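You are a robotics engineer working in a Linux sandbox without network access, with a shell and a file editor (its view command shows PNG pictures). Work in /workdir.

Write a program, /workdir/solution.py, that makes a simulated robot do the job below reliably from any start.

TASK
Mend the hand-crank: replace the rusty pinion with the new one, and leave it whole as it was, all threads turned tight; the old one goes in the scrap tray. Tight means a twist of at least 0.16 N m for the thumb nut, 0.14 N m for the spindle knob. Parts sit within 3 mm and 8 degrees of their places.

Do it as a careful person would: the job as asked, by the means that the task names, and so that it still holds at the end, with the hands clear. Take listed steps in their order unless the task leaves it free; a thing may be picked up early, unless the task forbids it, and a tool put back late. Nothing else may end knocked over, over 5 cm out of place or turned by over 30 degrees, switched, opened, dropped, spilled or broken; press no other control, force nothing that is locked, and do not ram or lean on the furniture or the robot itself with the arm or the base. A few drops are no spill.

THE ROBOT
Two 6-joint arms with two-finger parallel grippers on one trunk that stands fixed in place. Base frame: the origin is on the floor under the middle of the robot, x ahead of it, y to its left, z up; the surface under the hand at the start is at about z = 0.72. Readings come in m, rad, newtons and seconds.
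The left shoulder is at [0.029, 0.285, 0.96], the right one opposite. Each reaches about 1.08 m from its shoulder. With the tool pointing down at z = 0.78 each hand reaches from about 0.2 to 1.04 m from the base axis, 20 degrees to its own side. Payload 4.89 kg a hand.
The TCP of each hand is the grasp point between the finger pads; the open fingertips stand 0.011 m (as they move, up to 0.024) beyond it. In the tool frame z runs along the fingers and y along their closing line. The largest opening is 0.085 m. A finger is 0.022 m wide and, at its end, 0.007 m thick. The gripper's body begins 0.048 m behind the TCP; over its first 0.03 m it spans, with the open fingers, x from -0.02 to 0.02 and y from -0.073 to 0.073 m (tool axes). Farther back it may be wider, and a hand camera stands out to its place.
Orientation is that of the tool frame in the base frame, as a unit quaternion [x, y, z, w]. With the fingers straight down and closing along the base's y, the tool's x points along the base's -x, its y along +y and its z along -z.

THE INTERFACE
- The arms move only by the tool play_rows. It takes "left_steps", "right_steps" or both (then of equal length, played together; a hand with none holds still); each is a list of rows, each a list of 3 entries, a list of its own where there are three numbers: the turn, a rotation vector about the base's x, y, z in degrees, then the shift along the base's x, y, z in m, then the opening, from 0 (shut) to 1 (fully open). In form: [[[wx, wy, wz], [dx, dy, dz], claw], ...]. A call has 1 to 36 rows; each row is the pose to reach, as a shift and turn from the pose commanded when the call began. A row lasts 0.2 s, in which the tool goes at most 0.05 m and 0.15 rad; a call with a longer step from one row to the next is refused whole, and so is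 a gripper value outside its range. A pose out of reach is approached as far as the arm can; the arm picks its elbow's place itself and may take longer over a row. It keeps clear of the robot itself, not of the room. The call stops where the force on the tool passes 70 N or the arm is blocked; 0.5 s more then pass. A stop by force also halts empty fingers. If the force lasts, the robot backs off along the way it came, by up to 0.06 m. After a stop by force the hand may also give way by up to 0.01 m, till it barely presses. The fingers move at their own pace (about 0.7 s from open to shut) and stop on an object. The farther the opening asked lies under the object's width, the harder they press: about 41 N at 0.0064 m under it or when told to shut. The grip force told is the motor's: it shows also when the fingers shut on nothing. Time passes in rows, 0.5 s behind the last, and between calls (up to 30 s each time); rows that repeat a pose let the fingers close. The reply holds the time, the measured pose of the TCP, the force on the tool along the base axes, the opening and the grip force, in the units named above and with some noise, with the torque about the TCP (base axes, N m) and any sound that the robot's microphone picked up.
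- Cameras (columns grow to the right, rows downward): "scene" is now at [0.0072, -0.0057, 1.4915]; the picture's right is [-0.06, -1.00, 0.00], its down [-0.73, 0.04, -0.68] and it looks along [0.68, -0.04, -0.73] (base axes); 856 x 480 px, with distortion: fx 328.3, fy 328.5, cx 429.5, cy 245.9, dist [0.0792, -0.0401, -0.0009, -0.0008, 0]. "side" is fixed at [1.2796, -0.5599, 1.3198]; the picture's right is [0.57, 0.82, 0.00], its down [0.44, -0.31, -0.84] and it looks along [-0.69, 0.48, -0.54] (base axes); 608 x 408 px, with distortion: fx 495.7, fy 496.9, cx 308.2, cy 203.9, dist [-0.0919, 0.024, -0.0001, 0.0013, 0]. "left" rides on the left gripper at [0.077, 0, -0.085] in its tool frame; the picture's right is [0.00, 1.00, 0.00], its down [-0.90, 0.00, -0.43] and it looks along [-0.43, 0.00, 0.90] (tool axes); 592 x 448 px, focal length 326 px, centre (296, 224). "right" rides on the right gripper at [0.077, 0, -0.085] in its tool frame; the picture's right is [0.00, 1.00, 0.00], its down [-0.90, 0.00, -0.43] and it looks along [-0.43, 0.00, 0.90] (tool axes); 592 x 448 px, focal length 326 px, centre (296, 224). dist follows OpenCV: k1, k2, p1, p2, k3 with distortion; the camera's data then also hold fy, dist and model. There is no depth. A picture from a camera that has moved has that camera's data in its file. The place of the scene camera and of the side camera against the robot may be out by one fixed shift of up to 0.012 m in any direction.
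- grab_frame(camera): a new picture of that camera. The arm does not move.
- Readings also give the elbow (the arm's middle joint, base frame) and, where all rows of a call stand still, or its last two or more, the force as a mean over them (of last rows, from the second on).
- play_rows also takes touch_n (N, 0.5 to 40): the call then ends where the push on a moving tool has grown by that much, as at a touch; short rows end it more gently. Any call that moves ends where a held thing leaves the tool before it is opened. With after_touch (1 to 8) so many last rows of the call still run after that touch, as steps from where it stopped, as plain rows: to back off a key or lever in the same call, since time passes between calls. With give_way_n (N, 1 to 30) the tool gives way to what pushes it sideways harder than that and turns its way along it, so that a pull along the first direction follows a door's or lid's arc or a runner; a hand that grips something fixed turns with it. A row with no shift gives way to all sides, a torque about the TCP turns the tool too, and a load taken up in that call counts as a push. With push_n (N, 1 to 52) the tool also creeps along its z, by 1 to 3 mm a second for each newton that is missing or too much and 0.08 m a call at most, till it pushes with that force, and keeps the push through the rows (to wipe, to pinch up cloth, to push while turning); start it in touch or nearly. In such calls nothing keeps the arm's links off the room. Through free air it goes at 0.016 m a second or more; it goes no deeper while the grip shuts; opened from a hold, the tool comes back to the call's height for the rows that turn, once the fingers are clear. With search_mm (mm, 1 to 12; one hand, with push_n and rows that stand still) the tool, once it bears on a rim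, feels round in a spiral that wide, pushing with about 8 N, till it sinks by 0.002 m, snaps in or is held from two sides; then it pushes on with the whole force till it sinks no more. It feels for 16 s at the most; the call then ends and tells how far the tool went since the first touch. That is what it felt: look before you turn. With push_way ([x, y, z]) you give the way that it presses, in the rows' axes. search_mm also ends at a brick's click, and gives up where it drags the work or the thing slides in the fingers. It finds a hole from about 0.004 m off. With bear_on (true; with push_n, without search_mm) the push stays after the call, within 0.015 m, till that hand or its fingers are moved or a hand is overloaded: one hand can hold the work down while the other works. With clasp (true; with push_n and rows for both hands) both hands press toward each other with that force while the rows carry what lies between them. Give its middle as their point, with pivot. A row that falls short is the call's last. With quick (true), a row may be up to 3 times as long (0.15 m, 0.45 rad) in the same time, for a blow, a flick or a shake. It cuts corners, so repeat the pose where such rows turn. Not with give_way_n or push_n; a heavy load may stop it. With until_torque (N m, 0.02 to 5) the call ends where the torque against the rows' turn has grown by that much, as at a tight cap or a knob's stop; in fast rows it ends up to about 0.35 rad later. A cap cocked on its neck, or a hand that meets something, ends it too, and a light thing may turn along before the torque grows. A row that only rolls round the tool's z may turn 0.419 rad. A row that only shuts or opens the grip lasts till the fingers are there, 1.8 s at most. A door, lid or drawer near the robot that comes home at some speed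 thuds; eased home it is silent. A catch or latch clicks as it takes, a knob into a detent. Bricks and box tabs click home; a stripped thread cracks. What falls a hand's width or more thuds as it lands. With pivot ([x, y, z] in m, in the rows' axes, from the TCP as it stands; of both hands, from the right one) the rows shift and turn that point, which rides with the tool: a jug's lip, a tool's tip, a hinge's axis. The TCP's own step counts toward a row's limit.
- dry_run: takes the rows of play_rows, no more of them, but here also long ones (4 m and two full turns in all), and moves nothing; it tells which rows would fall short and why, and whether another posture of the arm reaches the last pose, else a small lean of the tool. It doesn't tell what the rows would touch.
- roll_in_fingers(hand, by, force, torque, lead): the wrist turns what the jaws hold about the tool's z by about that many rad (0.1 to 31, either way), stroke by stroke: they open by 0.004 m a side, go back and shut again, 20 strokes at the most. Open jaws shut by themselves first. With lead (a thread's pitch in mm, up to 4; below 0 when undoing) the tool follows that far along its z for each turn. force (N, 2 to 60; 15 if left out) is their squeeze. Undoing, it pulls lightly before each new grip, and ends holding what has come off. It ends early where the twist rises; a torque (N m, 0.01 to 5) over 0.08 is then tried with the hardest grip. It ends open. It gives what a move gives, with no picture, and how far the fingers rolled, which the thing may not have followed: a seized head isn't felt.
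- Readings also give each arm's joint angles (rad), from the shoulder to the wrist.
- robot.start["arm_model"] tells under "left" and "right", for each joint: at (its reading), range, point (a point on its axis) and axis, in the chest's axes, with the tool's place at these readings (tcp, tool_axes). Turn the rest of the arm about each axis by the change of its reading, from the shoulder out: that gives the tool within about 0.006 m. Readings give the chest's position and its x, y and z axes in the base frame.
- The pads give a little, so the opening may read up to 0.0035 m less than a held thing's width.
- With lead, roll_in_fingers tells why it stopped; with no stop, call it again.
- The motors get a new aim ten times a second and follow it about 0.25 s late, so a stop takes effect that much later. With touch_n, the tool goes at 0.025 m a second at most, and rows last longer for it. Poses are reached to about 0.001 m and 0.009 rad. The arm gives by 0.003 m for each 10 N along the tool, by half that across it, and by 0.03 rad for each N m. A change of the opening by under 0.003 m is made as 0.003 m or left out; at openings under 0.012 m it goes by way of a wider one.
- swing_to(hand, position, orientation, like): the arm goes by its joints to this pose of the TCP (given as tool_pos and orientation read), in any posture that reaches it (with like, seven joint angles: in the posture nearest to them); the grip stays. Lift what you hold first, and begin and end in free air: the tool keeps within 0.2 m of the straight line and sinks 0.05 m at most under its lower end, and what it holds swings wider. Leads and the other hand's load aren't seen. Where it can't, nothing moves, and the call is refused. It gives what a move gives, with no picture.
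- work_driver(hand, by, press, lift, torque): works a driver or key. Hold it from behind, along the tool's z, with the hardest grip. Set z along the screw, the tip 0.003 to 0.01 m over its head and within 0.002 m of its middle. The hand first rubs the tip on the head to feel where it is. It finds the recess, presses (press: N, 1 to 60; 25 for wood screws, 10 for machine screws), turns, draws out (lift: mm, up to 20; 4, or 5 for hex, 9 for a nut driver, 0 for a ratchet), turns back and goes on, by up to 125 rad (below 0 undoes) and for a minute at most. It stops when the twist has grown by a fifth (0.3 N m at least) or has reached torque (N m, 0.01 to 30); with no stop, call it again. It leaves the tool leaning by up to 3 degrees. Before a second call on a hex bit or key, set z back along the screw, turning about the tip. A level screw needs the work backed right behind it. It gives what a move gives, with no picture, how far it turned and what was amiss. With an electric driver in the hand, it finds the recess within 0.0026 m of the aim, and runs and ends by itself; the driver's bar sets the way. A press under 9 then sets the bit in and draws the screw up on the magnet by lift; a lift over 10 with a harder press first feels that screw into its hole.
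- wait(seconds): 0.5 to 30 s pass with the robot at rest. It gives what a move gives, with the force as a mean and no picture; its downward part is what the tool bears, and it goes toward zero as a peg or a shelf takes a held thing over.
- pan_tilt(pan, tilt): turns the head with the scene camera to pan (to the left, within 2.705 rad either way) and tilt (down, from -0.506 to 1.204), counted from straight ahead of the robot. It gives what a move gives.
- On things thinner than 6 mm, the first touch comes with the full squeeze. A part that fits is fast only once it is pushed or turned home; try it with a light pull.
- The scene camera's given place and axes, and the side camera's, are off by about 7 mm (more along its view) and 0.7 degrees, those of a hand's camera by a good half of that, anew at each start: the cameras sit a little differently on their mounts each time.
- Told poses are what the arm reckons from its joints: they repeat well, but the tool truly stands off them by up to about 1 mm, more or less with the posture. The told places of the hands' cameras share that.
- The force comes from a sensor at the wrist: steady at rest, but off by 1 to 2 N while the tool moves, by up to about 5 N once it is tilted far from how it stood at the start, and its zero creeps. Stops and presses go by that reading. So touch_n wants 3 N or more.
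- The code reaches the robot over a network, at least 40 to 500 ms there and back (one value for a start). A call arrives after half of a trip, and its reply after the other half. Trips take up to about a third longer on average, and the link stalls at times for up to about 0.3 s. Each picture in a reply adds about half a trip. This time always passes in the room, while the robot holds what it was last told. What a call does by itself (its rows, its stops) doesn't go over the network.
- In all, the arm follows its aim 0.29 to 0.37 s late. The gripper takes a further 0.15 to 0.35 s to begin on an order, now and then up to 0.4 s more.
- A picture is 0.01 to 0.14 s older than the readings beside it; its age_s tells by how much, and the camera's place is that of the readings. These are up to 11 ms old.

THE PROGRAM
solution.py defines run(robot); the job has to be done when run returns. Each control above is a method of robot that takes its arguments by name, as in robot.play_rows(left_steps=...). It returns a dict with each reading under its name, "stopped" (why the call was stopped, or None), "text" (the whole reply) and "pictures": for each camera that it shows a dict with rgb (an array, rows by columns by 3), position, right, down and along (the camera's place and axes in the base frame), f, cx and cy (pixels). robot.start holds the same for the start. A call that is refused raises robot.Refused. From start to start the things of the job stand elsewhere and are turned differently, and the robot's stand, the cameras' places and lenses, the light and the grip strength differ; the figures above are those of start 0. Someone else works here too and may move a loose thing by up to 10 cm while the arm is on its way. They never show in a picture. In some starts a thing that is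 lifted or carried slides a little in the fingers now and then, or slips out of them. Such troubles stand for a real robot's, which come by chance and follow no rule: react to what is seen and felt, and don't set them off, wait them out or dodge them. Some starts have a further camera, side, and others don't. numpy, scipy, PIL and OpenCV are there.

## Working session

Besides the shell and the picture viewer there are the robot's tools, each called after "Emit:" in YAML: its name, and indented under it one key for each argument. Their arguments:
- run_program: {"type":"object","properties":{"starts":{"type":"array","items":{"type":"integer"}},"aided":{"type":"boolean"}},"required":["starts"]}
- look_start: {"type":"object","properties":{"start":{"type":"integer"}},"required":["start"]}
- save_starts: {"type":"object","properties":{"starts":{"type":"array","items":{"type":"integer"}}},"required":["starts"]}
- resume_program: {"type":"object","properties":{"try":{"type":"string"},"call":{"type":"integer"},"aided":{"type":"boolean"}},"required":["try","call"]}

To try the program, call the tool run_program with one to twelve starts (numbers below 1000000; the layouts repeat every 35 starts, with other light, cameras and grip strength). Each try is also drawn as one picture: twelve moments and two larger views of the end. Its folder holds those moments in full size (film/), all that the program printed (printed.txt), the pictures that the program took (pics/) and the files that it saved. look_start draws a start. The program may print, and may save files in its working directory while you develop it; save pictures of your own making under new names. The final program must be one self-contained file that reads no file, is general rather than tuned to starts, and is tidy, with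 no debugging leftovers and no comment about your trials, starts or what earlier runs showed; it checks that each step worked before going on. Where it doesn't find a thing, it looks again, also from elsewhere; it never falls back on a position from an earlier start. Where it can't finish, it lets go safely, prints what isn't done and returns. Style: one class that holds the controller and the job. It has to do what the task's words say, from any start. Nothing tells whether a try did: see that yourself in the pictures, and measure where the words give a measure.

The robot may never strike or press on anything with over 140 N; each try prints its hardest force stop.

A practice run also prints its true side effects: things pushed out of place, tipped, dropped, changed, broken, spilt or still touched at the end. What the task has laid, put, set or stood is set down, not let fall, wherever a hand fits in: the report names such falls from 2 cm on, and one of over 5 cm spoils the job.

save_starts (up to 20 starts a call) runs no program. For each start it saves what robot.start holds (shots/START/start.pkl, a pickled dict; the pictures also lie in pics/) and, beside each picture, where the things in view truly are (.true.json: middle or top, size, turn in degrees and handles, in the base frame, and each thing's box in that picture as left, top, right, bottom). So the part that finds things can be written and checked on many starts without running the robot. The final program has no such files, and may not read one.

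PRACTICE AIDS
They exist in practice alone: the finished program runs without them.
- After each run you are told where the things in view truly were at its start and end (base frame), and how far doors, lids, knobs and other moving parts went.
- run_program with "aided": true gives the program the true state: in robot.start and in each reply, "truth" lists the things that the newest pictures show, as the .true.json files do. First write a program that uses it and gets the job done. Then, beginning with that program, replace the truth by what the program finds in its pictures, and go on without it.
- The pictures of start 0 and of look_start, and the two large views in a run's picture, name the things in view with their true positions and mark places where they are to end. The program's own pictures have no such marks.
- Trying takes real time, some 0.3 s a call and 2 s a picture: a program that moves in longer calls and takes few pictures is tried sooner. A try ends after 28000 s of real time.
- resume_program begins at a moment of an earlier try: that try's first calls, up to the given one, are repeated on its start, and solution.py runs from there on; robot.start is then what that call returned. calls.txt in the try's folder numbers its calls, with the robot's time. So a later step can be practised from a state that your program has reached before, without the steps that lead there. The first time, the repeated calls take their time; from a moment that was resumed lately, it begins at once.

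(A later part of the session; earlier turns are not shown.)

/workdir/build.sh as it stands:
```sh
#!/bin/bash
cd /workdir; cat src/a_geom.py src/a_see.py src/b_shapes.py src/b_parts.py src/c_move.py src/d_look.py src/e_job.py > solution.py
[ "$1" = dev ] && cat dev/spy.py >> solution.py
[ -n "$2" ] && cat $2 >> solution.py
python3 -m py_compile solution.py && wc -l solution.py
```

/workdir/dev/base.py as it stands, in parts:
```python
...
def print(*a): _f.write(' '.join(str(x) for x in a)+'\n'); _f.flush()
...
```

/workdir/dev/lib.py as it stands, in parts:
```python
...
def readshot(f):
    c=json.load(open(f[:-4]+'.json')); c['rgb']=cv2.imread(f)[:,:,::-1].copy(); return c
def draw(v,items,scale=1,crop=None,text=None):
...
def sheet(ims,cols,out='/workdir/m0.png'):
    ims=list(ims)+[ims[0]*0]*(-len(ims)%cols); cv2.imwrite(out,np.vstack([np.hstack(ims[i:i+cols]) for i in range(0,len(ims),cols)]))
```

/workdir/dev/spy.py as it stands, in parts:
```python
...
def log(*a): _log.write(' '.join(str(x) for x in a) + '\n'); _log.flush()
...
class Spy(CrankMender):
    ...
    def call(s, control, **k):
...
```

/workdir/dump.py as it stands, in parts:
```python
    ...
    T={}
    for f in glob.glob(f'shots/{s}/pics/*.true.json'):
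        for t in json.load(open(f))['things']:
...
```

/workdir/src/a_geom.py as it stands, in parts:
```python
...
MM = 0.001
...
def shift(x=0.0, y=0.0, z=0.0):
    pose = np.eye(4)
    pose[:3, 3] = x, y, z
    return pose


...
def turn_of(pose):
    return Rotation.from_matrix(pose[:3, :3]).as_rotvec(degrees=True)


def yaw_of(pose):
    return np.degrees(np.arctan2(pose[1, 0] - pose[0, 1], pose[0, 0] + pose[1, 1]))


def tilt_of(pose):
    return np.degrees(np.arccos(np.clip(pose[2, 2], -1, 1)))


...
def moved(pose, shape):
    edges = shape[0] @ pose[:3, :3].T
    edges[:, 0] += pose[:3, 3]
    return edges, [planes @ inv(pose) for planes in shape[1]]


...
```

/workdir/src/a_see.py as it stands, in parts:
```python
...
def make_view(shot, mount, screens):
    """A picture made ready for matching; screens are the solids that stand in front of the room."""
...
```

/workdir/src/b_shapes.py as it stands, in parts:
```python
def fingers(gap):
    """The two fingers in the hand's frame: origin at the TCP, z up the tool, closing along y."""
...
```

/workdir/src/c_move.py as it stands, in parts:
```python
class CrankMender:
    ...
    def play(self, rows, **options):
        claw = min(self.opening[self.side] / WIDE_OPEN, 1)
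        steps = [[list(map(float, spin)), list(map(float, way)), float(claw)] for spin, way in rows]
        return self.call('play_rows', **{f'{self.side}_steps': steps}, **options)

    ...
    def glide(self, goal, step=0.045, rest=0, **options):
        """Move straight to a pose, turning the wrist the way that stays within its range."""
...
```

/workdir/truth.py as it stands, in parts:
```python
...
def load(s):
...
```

```bash
cd /workdir
for r in runs/018*; do echo "== $r"; grep -E "locate (inspect|map_|search_board)|PIC [0-9]+ [a-z_]+ .*\[" $r/log.txt | sed 's/    locate //; s/ d  .*//' | cut -c1-150 | awk '{ if ($1=="inspect" || $1=="PIC") print; else printf "%s ", $NF } END {print ""}'; done; sed -n '/STEP draw_near/,$p' runs/018_start2/log.txt | cut -c1-150
```

```text
== runs/018_start1
q=0.74 q=0.88 q=0.74 q=0.94 q=0.84 inspect PINION (509.2 -200.4 727.5 y8.3 t0.9) q=0.62

== runs/018_start12
q=0.71 q=0.79 q=0.67 q=0.68 q=0.77    PIC 11 overview knob[-0.9  1.6 -0.7] dy0 tilt0; crank arm[-1.3  2.5 -0.2] dy0 tilt1; rear nut[-0.6  1.6 -0. ] dy0 tilt0; gear[-0.9  1.6 -0.2] dy0 t
q=0.85    PIC 12 overview knob[-0.9  1.6 -0.7] dy0 tilt0; crank arm[-1.3  2.5 -0.2] dy0 tilt1; rear nut[-0.6  1.6 -0. ] dy0 tilt0; gear[-0.9  1.6 -0.2] dy0 t
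   PIC 13 look_round knob[-0.9  1.6 -0.7] dy0 tilt0; crank arm[-1.3  2.5 -0.2] dy0 tilt1; rear nut[-0.6  1.6 -0. ] dy0 tilt0; gear[-0.9  1.6 -0.2] dy0
   PIC 14 look_round knob[-0.9  1.6 -0.7] dy0 tilt0; crank arm[-1.3  2.5 -0.2] dy0 tilt1; rear nut[-0.6  1.6 -0. ] dy0 tilt0; gear[-0.9  1.6 -0.2] dy0
   PIC 15 look_round knob[-0.9  1.6 -0.7] dy0 tilt0; crank arm[-1.3  2.5 -0.2] dy0 tilt1; rear nut[-0.6  1.6 -0. ] dy0 tilt0; gear[-0.9  1.6 -0.2] dy0
inspect PINION (663.6 -96.3 728.5 y23.3 t0.6) q=0.45
   PIC 16 draw_near new pinion[ 0.3  0.2 -2. ] dy1 tilt0; knob[-0.9  1.6 -0.7] dy0 tilt0; crank arm[-1.3  2.5 -0.2] dy0 tilt1; rear nut[-0.6  1.6 -0. 
   PIC 17 overview plate[-16.9   9.2  -0.2] dy0 tilt0; new pinion[ 0.3  0.2 -2. ] dy1 tilt0; knob[-16.1   9.2  -0.7] dy0 tilt0; crank arm[-16.5  10.1 
q=0.69 
== runs/018_start15
q=0.75 q=0.82 q=0.72 q=0.73 q=0.83 q=0.86 inspect PINION (655.8 -5.8 727.8 y9.4 t0.4) q=0.59

== runs/018_start17
q=0.72 q=0.92 q=0.71 q=0.92 q=0.81 inspect PINION (598.5 -187.3 726.3 y14.8 t26.0) q=0.60

== runs/018_start2
q=0.73 q=0.78 q=0.74 q=0.72 q=0.78    PIC 11 overview crank arm[-1.2  2.  -0.2] dy0 tilt1
q=0.84    PIC 12 overview crank arm[-1.2  2.  -0.2] dy0 tilt1
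   PIC 13 look_round crank arm[-1.2  2.  -0.2] dy0 tilt1
   PIC 14 look_round crank arm[-1.2  2.  -0.2] dy0 tilt1
   PIC 15 look_round crank arm[-1.2  2.  -0.2] dy0 tilt1
inspect PINION (668.5 -70.6 727.2 y6.3 t0.3) q=0.59
   PIC 16 draw_near crank arm[-1.2  2.  -0.2] dy0 tilt1
   PIC 17 overview plate[-16.6   7.1  -0.2] dy0 tilt0; knob[-16.6   7.1  -0.7] dy0 tilt0; crank arm[-16.8   7.6  -0.2] dy-1 tilt1; rear nut[-16.6   6.
q=0.73 
== runs/018_start23
q=0.73 q=0.82 q=0.64 q=0.74 q=0.78 q=0.80    PIC 13 look_round tray[10.2 -2.4 -0.2] dy0 tilt0
   PIC 14 look_round tray[10.2 -2.4 -0.2] dy0 tilt0
   PIC 15 look_round tray[10.2 -2.4 -0.2] dy0 tilt0
inspect PINION (672.1 -202.2 726.9 y-1.5 t27.5) q=0.65
   PIC 16 draw_near tray[10.2 -2.4 -0.2] dy0 tilt0; new pinion[ 0.7  0.5 -0.1] dy2 tilt28
   PIC 17 overview plate[-12.1   3.6  -0.2] dy-0 tilt0; new pinion[ 0.7 -0.5 -1.1] dy2 tilt27; knob[-12.1   3.8  -0.7] dy-0 tilt0; crank arm[-12.4   4
q=0.73 
== runs/018_start4
q=0.74 q=0.74 q=0.73 q=0.76 q=0.86 inspect PINION (832.4 -156.5 729.9 y4.2 t26.9) q=0.11
inspect PINION (768.2 217.5 728.2 y0.1 t0.4) q=0.58

== runs/018_start5
q=0.70 q=0.86 q=0.71 q=0.72 q=0.76    PIC 11 overview crank arm[ 0.5  1.7 -0.5] dy0 tilt1
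q=0.87    PIC 12 overview crank arm[ 0.5  1.7 -0.5] dy0 tilt1
   PIC 13 look_round crank arm[ 0.5  1.7 -0.5] dy0 tilt1
   PIC 14 look_round crank arm[ 0.5  1.7 -0.5] dy0 tilt1
   PIC 15 look_round crank arm[ 0.5  1.7 -0.5] dy0 tilt1
inspect PINION (610.6 45.8 728.1 y6.7 t0.6) q=0.60

STEP draw_near
  t115 w109 travel<draw_near (654.7 -95.7 850.2 y-119.1 t0.4) F[0.3, 0.1, 0.5] g85.0/0 
  t120 w112 travel<draw_near (811.2 28.2 872.5 y-0.5 t0.4) F[0.1, -0.1, -0.1] g85.0/0 
   PIC 16 draw_near crank arm[-1.2  2.  -0.2] dy0 tilt1
    locate follow_crank  (824.3 29.0 727.2 y-0.2 t0.0) q=0.75 d (-0.7 0.5 0.0 y0.0 t0.0) 0.2s
  t124 w117 set_gap<reach_for (812.2 28.2 872.7 y-0.6 t0.3) F[0.0, -0.3, 0.1] g46.4/0 
  t126 w118 reach_for<draw_near (811.0 29.1 858.5 y-0.0 t0.3) F[0.3, 0.2, 0.4] g46.4/0 
  t129 w120 feel<reach_for (811.6 28.9 828.7 y-0.6 t0.3) F[-0.1, -0.1, 0.8] g46.4/0 
  t132 w123 settle<reach_for (811.4 28.8 827.8 y-0.1 t0.3) F[0.6, 0.0, 0.6] g46.4/0 
  t135 w125 settle<reach_for (812.5 28.9 828.8 y-0.1 t0.5) F[0.2, -0.2, 0.5] g46.4/0 
  t137 w126 settle<reach_for (811.5 28.9 827.5 y-0.6 t0.3) F[0.3, 0.2, 0.5] g46.4/0 
  t139 w132 set_gap<draw_near (811.5 29.1 827.6 y-0.6 t0.4) F[0.5, 0.8, 0.6] g28.1/32 
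  t140 w136 draw_near<wrapped (811.5 29.1 827.6 y-0.6 t0.4) F[1.3, 0.2, -4.1] g28.1/32 
  t144 w151 draw_near<wrapped (794.7 35.6 827.8 y-0.7 t0.5) F[10.6, -4.6, -7.7] g28.1/32 
  t145 w156 draw_near<wrapped (794.7 35.6 827.7 y-0.7 t0.5) F[8.6, -3.3, 0.1] g28.1/32 
  t147 w161 set_gap<release (794.7 35.5 827.8 y-0.8 t0.5) F[0.4, 0.1, 0.4] g40.2/0 
  t150 w163 release<draw_near (791.2 36.9 872.8 y-0.3 t0.2) F[0.3, 0.2, -0.2] g40.2/0 
  t153 w165 travel<overview (707.3 -64.9 1057.7 y85.4 t0.2) F[0.6, 0.0, 0.4] g84.6/0 
   PIC 17 overview plate[-16.6   7.1  -0.2] dy0 tilt0; knob[-16.6   7.1  -0.7] dy0 tilt0; crank arm[-16.8   7.6  -0.2] dy-1 tilt1; rear nut[-16.6   6.
    locate search_board  (808.4 35.0 727.2 y-0.7 t0.0) q=0.73 d  1.4s
```

```bash
cd /workdir && cat > dev/x_small.py <<'E'

def _mend(s):
    s.glide(shift(0.75, -0.1, 0.9)); s.call('wait', seconds=1)
    h0 = shift(0.75, -0.1, 0.9); cmd = np.zeros(6)
    def go(d, n=1, rest=0):
        nonlocal cmd
        d = np.array(d, float); cmd += d
        rows = [(d[3:] * (i + 1) / n, d[:3] * MM * (i + 1) / n) for i in range(n)]
        s.play(rows + rows[-1:] * rest)
        def err():
            h = s.hand; return np.round(np.r_[(h[:3, 3] - h0[:3, 3]) / MM, turn_of(h)] - cmd, 1)
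        a = err(); s.call('wait', seconds=1)
        log('X', d, a, err())
    for i in range(3): go([0, 0, 0, 0, 0, 0])
    for ax in (0, 1, 2, 5):
        for v in (0.3, 0.3, 0.3, -0.3, -0.3, 3, -3, 20, -20):
            d = np.zeros(6); d[ax] = v; go(d, 3)
    for i in range(3): go([0, 0, 0, 0, 0, 0])
Spy.mend = _mend
E
./build.sh dev dev/x_small.py
```

```text
1182 solution.py
```

Emit:
run_program:
  starts: [2]
  aided: true

```text
start 2: the program ran to its end; ended at 156 s after 86 calls; force stops 0; side effects: none; picture: runs/019_start2/film.png
truly, at the start (base frame, m): crank back plate middle [0.824, 0.029, 0.769], turned 0.0 degrees; large gear middle [0.811, 0.029, 0.772], turned 0.0 degrees; new pinion middle [0.669, -0.071, 0.738], turned 157.0 degrees; gear cover middle [0.824, 0.029, 0.758], turned 0.0 degrees; crank arm middle [0.811, 0.06, 0.807], turned 0.0 degrees; thumb nut middle [0.753, 0.029, 0.778], turned 0.0 degrees; thumb nut middle [0.895, 0.029, 0.778], turned 0.0 degrees; spindle knob middle [0.811, 0.029, 0.809], turned 0.0 degrees; scrap tray top [1.022, 0.026, 0.731], turned -64.0 degrees; teal pile middle [0.393, 0.036, 0.77], turned -4.0 degrees; folded baby t-shirt middle [0.396, 0.043, 0.75], turned -4.0 degrees; folded baby t-shirt middle [0.394, 0.039, 0.73], turned -5.0 degrees; crank leaflet middle [0.943, 0.266, 0.853], turned -3.0 degrees; green felt board middle [0.859, -0.021, 0.73], turned -4.0 degrees
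truly, at the end (base frame, m): crank back plate middle [0.824, 0.029, 0.769], turned 0.0 degrees; large gear middle [0.811, 0.029, 0.772], turned 0.0 degrees; new pinion middle [0.669, -0.071, 0.738], turned 157.0 degrees; gear cover middle [0.824, 0.029, 0.758], turned 0.0 degrees; crank arm middle [0.811, 0.06, 0.807], turned 0.0 degrees; thumb nut middle [0.753, 0.029, 0.778], turned 0.0 degrees; thumb nut middle [0.895, 0.029, 0.778], turned 0.0 degrees; spindle knob middle [0.811, 0.029, 0.809], turned 0.0 degrees; scrap tray top [1.022, 0.026, 0.731], turned -64.0 degrees; green felt board middle [0.859, -0.021, 0.73], turned -4.0 degrees; scrap tray middle [1.022, 0.026, 0.738], turned -64.0 degrees; teal pile middle [0.393, 0.036, 0.77], turned -4.0 degrees; folded baby t-shirt middle [0.396, 0.043, 0.75], turned -4.0 degrees; folded baby t-shirt middle [0.394, 0.039, 0.73], turned -5.0 degrees; crank leaflet middle [0.943, 0.266, 0.853], turned -3.0 degrees
cpu 0 wall 22:37:58+116 []
```

```bash
cd /workdir && grep ^X runs/019_start2/log.txt | sed 's/  */ /g'
```

```text
X [0. 0. 0. 0. 0. 0.] [-0.9 -0.4 -0.2 0. -0. 0. ] [-0.9 -0.4 -0.2 0. -0. 0. ]
X [0. 0. 0. 0. 0. 0.] [-0.9 -0.4 -0.2 0. -0. 0. ] [-0.9 -0.4 -0.2 0. -0. 0. ]
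X [0. 0. 0. 0. 0. 0.] [-0.9 -0.4 -0.2 0. -0. 0. ] [-0.9 -0.4 -0.2 0. -0. 0. ]
X [0.3 0. 0. 0. 0. 0. ] [-0. -0.3 -0.3 0. -0. 0. ] [-0. -0.3 -0.3 0. -0. 0. ]
X [0.3 0. 0. 0. 0. 0. ] [-0.3 -0.3 -0.3 0. -0. 0. ] [-0.3 -0.3 -0.3 0. -0. 0. ]
X [0.3 0. 0. 0. 0. 0. ] [-0.6 -0.3 -0.3 0. -0. 0. ] [-0.6 -0.3 -0.3 0. -0. 0. ]
X [-0.3 0. 0. 0. 0. 0. ] [-0.3 -0.3 -0.3 0. -0. 0. ] [-0.3 -0.3 -0.3 0. -0. 0. ]
X [-0.3 0. 0. 0. 0. 0. ] [-0. -0.3 -0.3 0. -0. 0. ] [-0. -0.3 -0.3 0. -0. 0. ]
X [3. 0. 0. 0. 0. 0.] [-0.7 -0.2 -0.1 0. -0. 0. ] [-0.7 -0.2 -0.1 0. -0. 0. ]
X [-3. 0. 0. 0. 0. 0.] [ 0.2 -0.3 -0.1 0. -0. 0. ] [ 0.2 -0.4 -0.1 0. -0. 0. ]
X [20. 0. 0. 0. 0. 0.] [-0.1 -0.7 -0.6 0. -0. 0. ] [-0.2 -0.6 -0.6 0. -0. 0. ]
X [-20. 0. 0. 0. 0. 0.] [-0. -0.2 -0.7 0. -0. 0. ] [ 0.1 -0.2 -0.7 0. -0. 0. ]
X [0. 0.3 0. 0. 0. 0. ] [-0. -0.5 -0.7 0. -0. 0. ] [ 0.1 -0.5 -0.7 0. -0. 0. ]
X [0. 0.3 0. 0. 0. 0. ] [ 0.1 -0.8 -0.7 0. -0. 0. ] [ 0.1 -0.8 -0.7 0. -0. 0. ]
X [0. 0.3 0. 0. 0. 0. ] [-0. -0.1 -0.6 0. -0. 0. ] [-0. -0.1 -0.6 0. -0. 0. ]
X [ 0. -0.3 0. 0. 0. 0. ] [-0. 0.2 -0.6 0. -0. 0. ] [-0. 0.2 -0.6 0. -0. 0. ]
X [ 0. -0.3 0. 0. 0. 0. ] [ 0.1 -0.5 -0.6 0. -0. 0. ] [-0. -0.5 -0.7 0. -0. 0. ]
X [0. 3. 0. 0. 0. 0.] [-0.1 -0.4 -0.5 0. -0. 0. ] [-0.1 -0.5 -0.5 0. -0. 0. ]
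X [ 0. -3. 0. 0. 0. 0.] [ 0.1 -0.4 -0.7 0. -0. 0. ] [ 0.1 -0.4 -0.6 0. -0. 0. ]
X [ 0. 20. 0. 0. 0. 0.] [-0.4 -0.4 -0.4 0. -0. 0. ] [-0.4 -0.4 -0.4 0. -0. 0. ]
X [ 0. -20. 0. 0. 0. 0.] [-0.5 0.1 -0.8 0. -0. 0. ] [-0.5 0.1 -0.8 0. -0. 0. ]
X [0. 0. 0.3 0. 0. 0. ] [-0.4 0.2 -0.1 0. -0. 0. ] [-0.4 0.2 -0.2 0. -0. 0. ]
X [0. 0. 0.3 0. 0. 0. ] [-0.4 0.2 -0.5 0. -0. 0. ] [-0.4 0.2 -0.5 0. -0. 0. ]
X [0. 0. 0.3 0. 0. 0. ] [-0.4 0.2 -0.8 0. -0. 0. ] [-0.4 0.2 -0.8 0. -0. 0. ]
X [ 0. 0. -0.3 0. 0. 0. ] [-0.4 0.2 -0.5 0. -0. 0. ] [-0.4 0.2 -0.5 0. -0. 0. ]
X [ 0. 0. -0.3 0. 0. 0. ] [-0.4 0.2 -0.2 0. -0. 0. ] [-0.4 0.2 -0.2 0. -0. 0. ]
X [0. 0. 3. 0. 0. 0.] [-0.3 -0.1 0.1 0. -0. 0. ] [-0.3 -0.1 -0. 0. -0. 0. ]
X [ 0. 0. -3. 0. 0. 0.] [-0.2 0.1 -0.5 0. -0. 0. ] [-0.3 0.1 -0.4 0. -0. 0. ]
X [ 0. 0. 20. 0. 0. 0.] [-0.5 0.3 -0.1 0. -0. 0. ] [-0.4 0.3 -0.3 0. -0. 0. ]
X [ 0. 0. -20. 0. 0. 0.] [-0.4 -0.2 -0.2 0. -0. 0. ] [-0.4 -0.3 -0. 0. -0. 0. ]
X [0. 0. 0. 0. 0. 0.3] [-0.4 -0.3 -0. 0. -0. -0.3] [-0.4 -0.3 -0. 0. -0. -0.3]
X [0. 0. 0. 0. 0. 0.3] [-0.4 -0.2 -0. 0. -0. -0.1] [-0.4 -0.2 -0. 0. -0. -0.1]
X [0. 0. 0. 0. 0. 0.3] [-0.4 -0.2 -0. 0. -0. 0.1] [-0.4 -0.2 -0. 0. -0. 0.1]
X [ 0. 0. 0. 0. 0. -0.3] [-0.4 -0.2 -0. 0. -0. -0.1] [-0.4 -0.2 -0. 0. -0. -0.1]
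X [ 0. 0. 0. 0. 0. -0.3] [-0.4 -0.2 -0. 0. -0. 0.2] [-0.4 -0.2 -0. 0. -0. 0.2]
X [0. 0. 0. 0. 0. 3.] [-0.4 -0.2 -0. 0. -0. -0.2] [-0.4 -0.2 -0. 0. -0. -0.2]
X [ 0. 0. 0. 0. 0. -3.] [-0.4 -0.1 -0. 0. -0. 0.2] [-0.4 -0.1 -0. 0. -0. 0.2]
X [ 0. 0. 0. 0. 0. 20.] [-0.4 -0.1 -0. 0. -0. -0. ] [-0.4 -0.1 -0. 0. -0. -0.1]
X [ 0. 0. 0. 0. 0. -20.] [-0.4 0. -0.1 0. -0. -0.1] [-0.4 -0.1 -0. 0. -0. 0. ]
X [0. 0. 0. 0. 0. 0.] [-0.4 0. -0. 0. -0. 0. ] [-0.4 0. -0. 0. -0. 0. ]
X [0. 0. 0. 0. 0. 0.] [-0.4 0. -0. 0. -0. 0. ] [-0.4 0. -0.1 0. -0. 0. ]
X [0. 0. 0. 0. 0. 0.] [-0.4 0. -0. 0. -0. 0. ] [-0.4 0. -0.1 0. -0. 0. ]
```

```bash
cd /workdir
mkdir -p data/r18 && for s in 1 2 4 5 12 15 17 23; do mkdir -p data/r18/$s; cp -r runs/018_start$s/pics runs/018_start$s/shots.pkl runs/018_start$s/log.txt data/r18/$s/; done
grep -E "look_round|calibrate" runs/018_start12/log.txt | cut -c1-100 | grep -v PIC
cat >> dev/lib.py <<'E'
def loadrun(d):
    """views (with the mount the program used) + spy records of a run folder"""
    recs=pickle.load(open(d+'/shots.pkl','rb')); files=[f for f in sorted(glob.glob(d+'/pics/*.png'),key=lambda f:int(f.split('/')[-1].split('_')[0])) if '/000_' not in f][-len(recs):]
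    for r,f in zip(recs,files): r['file']=f; r['vars']=pickle.loads(r['vars'])
    return recs
def viewof(r):
    v=make_view(readshot(r['file']),np.eye(4),moved(r['hand'],fingers(r['gap']))[1]); v.told=v.camera.copy(); v.camera=r['cam'].copy(); return v
def ps(p): return '(%.1f %.1f %.1f y%.1f t%.1f)' % (*(p[:3, 3] * 1000), yaw_of(p), tilt_of(p))
E
python3 - <<'E'
exec(open('dev/lib.py').read())
R=loadrun('data/r18/12')
ims=[]
for i in (3,4,5,6,7,8,9,13,14,15):
    v=viewof(R[i]); ims.append(cv2.resize(draw(v,[],1,None,str(i)),None,fx=.5,fy=.5,interpolation=cv2.INTER_AREA))
sheet(ims,5)
for s in (1,2,4,5,12,15,17,23):
    R=loadrun(f'data/r18/{s}'); V=R[-1]['vars']; m=V['mount'][V['side']]; print(s,V['side'],np.round(m[:3,3]*1000,1),np.round(turn_of(m),2),round(V['board'][2,3],4))
E
```

```text
  t34 w33 travel<look_round (834.8 74.4 887.6 y134.4 t0.5) F[0.7, 0.1, 0.5] g85.1/0 
  t38 w37 travel<look_round (855.8 77.4 887.3 y59.3 t0.3) F[0.0, -0.1, -0.3] g85.1/0 
  t43 w41 travel<look_round (815.6 47.2 883.5 y24.5 t21.8) F[0.8, 0.6, 0.0] g85.1/0 
  t48 w45 travel<look_round (826.9 68.2 955.6 y-15.7 t0.3) F[0.6, 0.2, -0.2] g85.1/0 
  t52 w49 travel<look_round (827.0 90.8 883.7 y-55.7 t22.1) F[1.4, 0.1, 0.6] g85.1/0 
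  t58 w55 travel<look_round (830.3 57.6 887.2 y-165.6 t0.2) F[0.6, -0.4, 0.2] g85.1/0 
  t63 w59 travel<look_round (846.1 44.9 887.2 y-90.5 t0.3) F[-0.5, -0.6, 0.2] g85.1/0 
    locate calibrate  (849.0 67.2 722.5 y9.2 t0.7) q=0.72 d  0.2s
    locate calibrate  (848.4 64.7 722.8 y9.1 t0.4) q=0.70 d  0.2s
    locate calibrate  (848.7 65.4 722.3 y9.2 t0.4) q=0.70 d  0.2s
    locate calibrate  (845.5 65.2 722.2 y9.2 t0.2) q=0.71 d  0.2s
    locate calibrate  (845.8 65.0 722.9 y9.4 t0.1) q=0.66 d  0.2s
    locate calibrate  (847.2 68.8 722.4 y9.1 t0.3) q=0.71 d  0.2s
    locate calibrate  (845.0 67.6 722.8 y9.1 t0.1) q=0.71 d  0.2s
  t87 w84 travel<look_round (677.9 -69.7 825.8 y59.1 t0.5) F[0.8, -0.1, -0.1] g85.1/0 
  t93 w88 travel<look_round (689.4 -110.5 825.9 y-31.0 t0.3) F[0.5, 0.2, 0.1] g85.1/0 
  t98 w93 travel<look_round (647.5 -120.2 826.0 y-120.9 t0.3) F[0.2, -0.1, 0.1] g85.1/0 
1 right [-1.6  2.7 -2.5] [-0.01 -0.02  0.05] 0.7273
2 left [ 5.5 -0.7 -0.1] [-0.19 -0.45  0.11] 0.7272
4 right [ 4.8  2.3 -0.3] [ 0.08 -0.04 -0.19] 0.7275
5 left [ 2.8 -1.7 -4.8] [-0.31 -0.15 -0.26] 0.7275
12 left [ 2.9  1.6 -4.1] [-0.27 -0.22  0.12] 0.7272
15 left [-0.9  1.5 -1.3] [-0.05 -0.23  0.59] 0.7271
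17 right [1.8 1.6 1.6] [ 0.16 -0.24  0.26] 0.7271
23 left [ -1.    1.5 -11.6] [-0.01  0.11  0.04] 0.7272
```

View /workdir/m0.png

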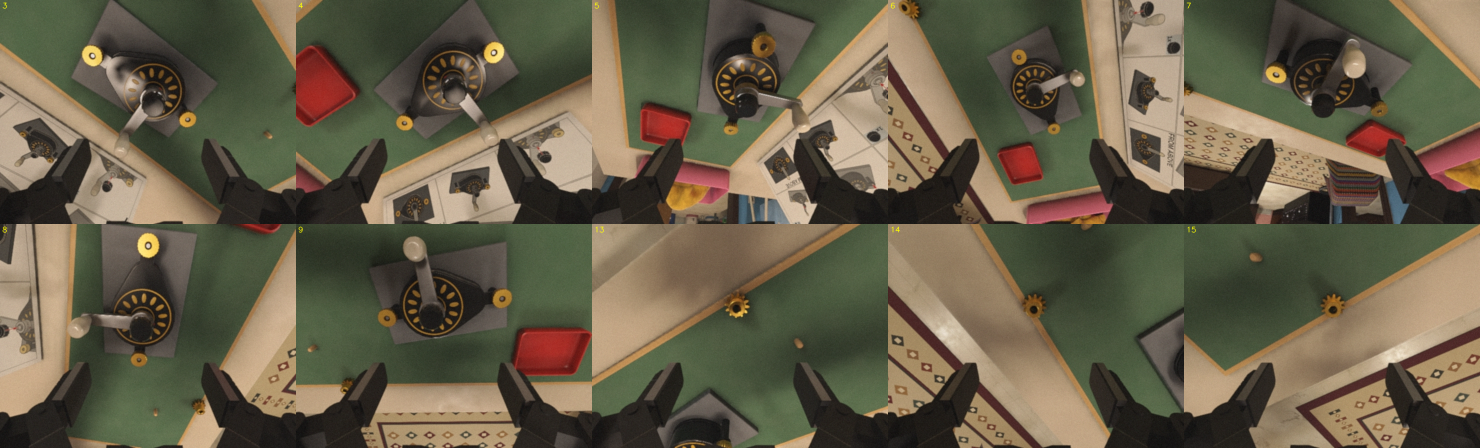

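```bash
cd /workdir && grep -l "left the tool" runs/*/log.txt; f=$(grep -l "left the tool" runs/*/log.txt | head -1); grep -B14 -A8 "left the tool" $f | cut -c1-230
```

```text
runs/009_start0/log.txt
move       t777 p[ 0.8999 -0.0698  0.8489] yaw20.1 F[0.6, 0.0, -0.3] T[-0.03, 0.09, 0.02] gap0.0164 g42 
move       t778 p[ 0.9002 -0.0696  0.7717] yaw19.6 F[0.2, 0.3, 2.9] T[-0.1, 0.08, 0.01] gap0.0164 g41 
rel        t779 p[ 0.9001 -0.0696  0.7714] yaw19.6 F[0.5, 0.5, 0.5] T[-0.05, 0.05, 0.02] gap0.0164 g41 stopped in row 3 (right hand): the force on the tool changed by as much as was asked; the commanded pose now l
     rusty pinion [0.905, -0.068, 0.745] yaw 43.0 tilt 11 [0.73, 0.759] [0.026, 0.027, 0.023]
grip       t781 p[ 0.9002 -0.0697  0.7714] yaw19.6 F[0.6, 0.4, 0.1] T[-0.07, 0.08, 0.02] gap0.0355 g0 
rel        t783 p[ 0.9001 -0.0701  0.891 ] yaw19.6 F[0.2, 0.3, -0.4] T[-0.06, 0.02, 0.01] gap0.0355 g0 
     rusty pinion [0.906, -0.068, 0.742] yaw 43.0 tilt 0 [0.731, 0.754] [0.026, 0.027, 0.023]
move       t785 p[ 0.7104 -0.1016  0.9305] yaw34.2 F[0.8, 0.1, -0.5] T[-0.02, 0.1, 0.01] gap0.0850 g0 
move       t788 p[ 0.7261 -0.0893  0.81  ] yaw124.3 F[0.1, -0.2, -0.2] T[0.02, 0.0, 0.02] gap0.0850 g0 
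move       t792 p[ 0.7098 -0.1017  0.8994] yaw33.6 F[0.4, 0.3, -0.9] T[-0.05, 0.06, 0.02] gap0.0347 g0 
move       t794 p[ 0.5511 -0.1989  0.8799] yaw31.1 F[0.6, 0.5, -0.8] T[-0.08, 0.08, 0.02] gap0.0347 g0 
move       t796 p[ 0.5511 -0.1992  0.7802] yaw31.1 F[0.5, 0.4, -0.5] T[-0.09, 0.07, 0.03] gap0.0347 g0 
move       t797 p[ 0.5511 -0.1991  0.7644] yaw31.1 F[0.3, 0.1, -0.4] T[-0.02, 0.04, 0.05] gap0.0347 g0 
grip       t799 p[ 0.5511 -0.1992  0.7645] yaw31.1 F[0.1, -0.1, -0.4] T[-0.03, 0.05, 0.04] gap0.0164 g41 
rel        t801 p[ 0.5502 -0.1991  0.8841] yaw31.1 F[0.7, 0.0, -0.9] T[-0.02, 0.1, 0.02] gap0.0000 g33 heard: thud / stopped in row 5 (right hand): the held thing left the tool; the commanded pose is now the measured one
     new pinion [0.558, -0.197, 0.738] yaw 100.0 tilt 0 [0.727, 0.75] [0.027, 0.027, 0.023]
move       t803 p[ 0.7389 -0.0816  0.88  ] yaw33.9 F[0.3, -0.1, -0.8] T[-0.01, 0.02, 0.03] gap0.0000 g33 
move       t805 p[ 0.7389 -0.0825  0.8149] yaw33.9 F[0.2, 0.0, -0.8] T[-0.02, 0.01, 0.03] gap0.0000 g33 
move       t806 p[ 0.7388 -0.0814  0.8076] yaw33.9 F[0.2, 0.4, -0.5] T[-0.06, 0.02, 0.04] gap0.0000 g32 
     new pinion [0.558, -0.197, 0.738] yaw 100.0 tilt 0 [0.727, 0.75] [0.027, 0.027, 0.023]
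rel        t810 p[ 0.7391 -0.0821  0.7885] yaw33.9 F[0.6, 0.0, 0.3] T[-0.03, 0.05, 0.04] gap0.0000 g33 stopped in row 13 (right hand): the force on the tool changed by as much as was asked; the commanded pose now 
     large gear [0.707, -0.105, 0.772] yaw 33.0 tilt 0 [0.743, 0.801] 
     new pinion [0.558, -0.197, 0.738] yaw 100.0 tilt 0 [0.727, 0.75] [0.027, 0.027, 0.023]
```

```bash
cd /workdir && python3 - <<'E'
exec(open('dev/lib.py').read())
ims=[]
for s in range(0,40):
    f=f'shots/{s}/pics/000_scene.png'
    fs=glob.glob(f'shots/{s}/pics/*scene.true.json')[0]
    t=[t for t in json.load(open(fs))['things'] if t['name']=='scrap tray' and 'box' in t]
    im=cv2.imread(fs.replace('.true.json','.png'))
    if not t: continue
    b=t[0]['box']; ims.append(cv2.resize(cv2.getRectSubPix(im,(50,50),((b[0]+b[2])/2,(b[1]+b[3])/2)),(75,75)))
sheet(ims,16,'m1.png')
R=loadrun('data/r17'); ims=[]
for i in (20,26,29,30): ims.append(cv2.resize(cv2.imread(R[i]['file'])[24:424,96:496],(300,300),interpolation=cv2.INTER_AREA))
cv2.imwrite('m0.png',np.vstack([cv2.imread('m1.png'),np.hstack(ims)]))
E
```

```text
(no output)
```

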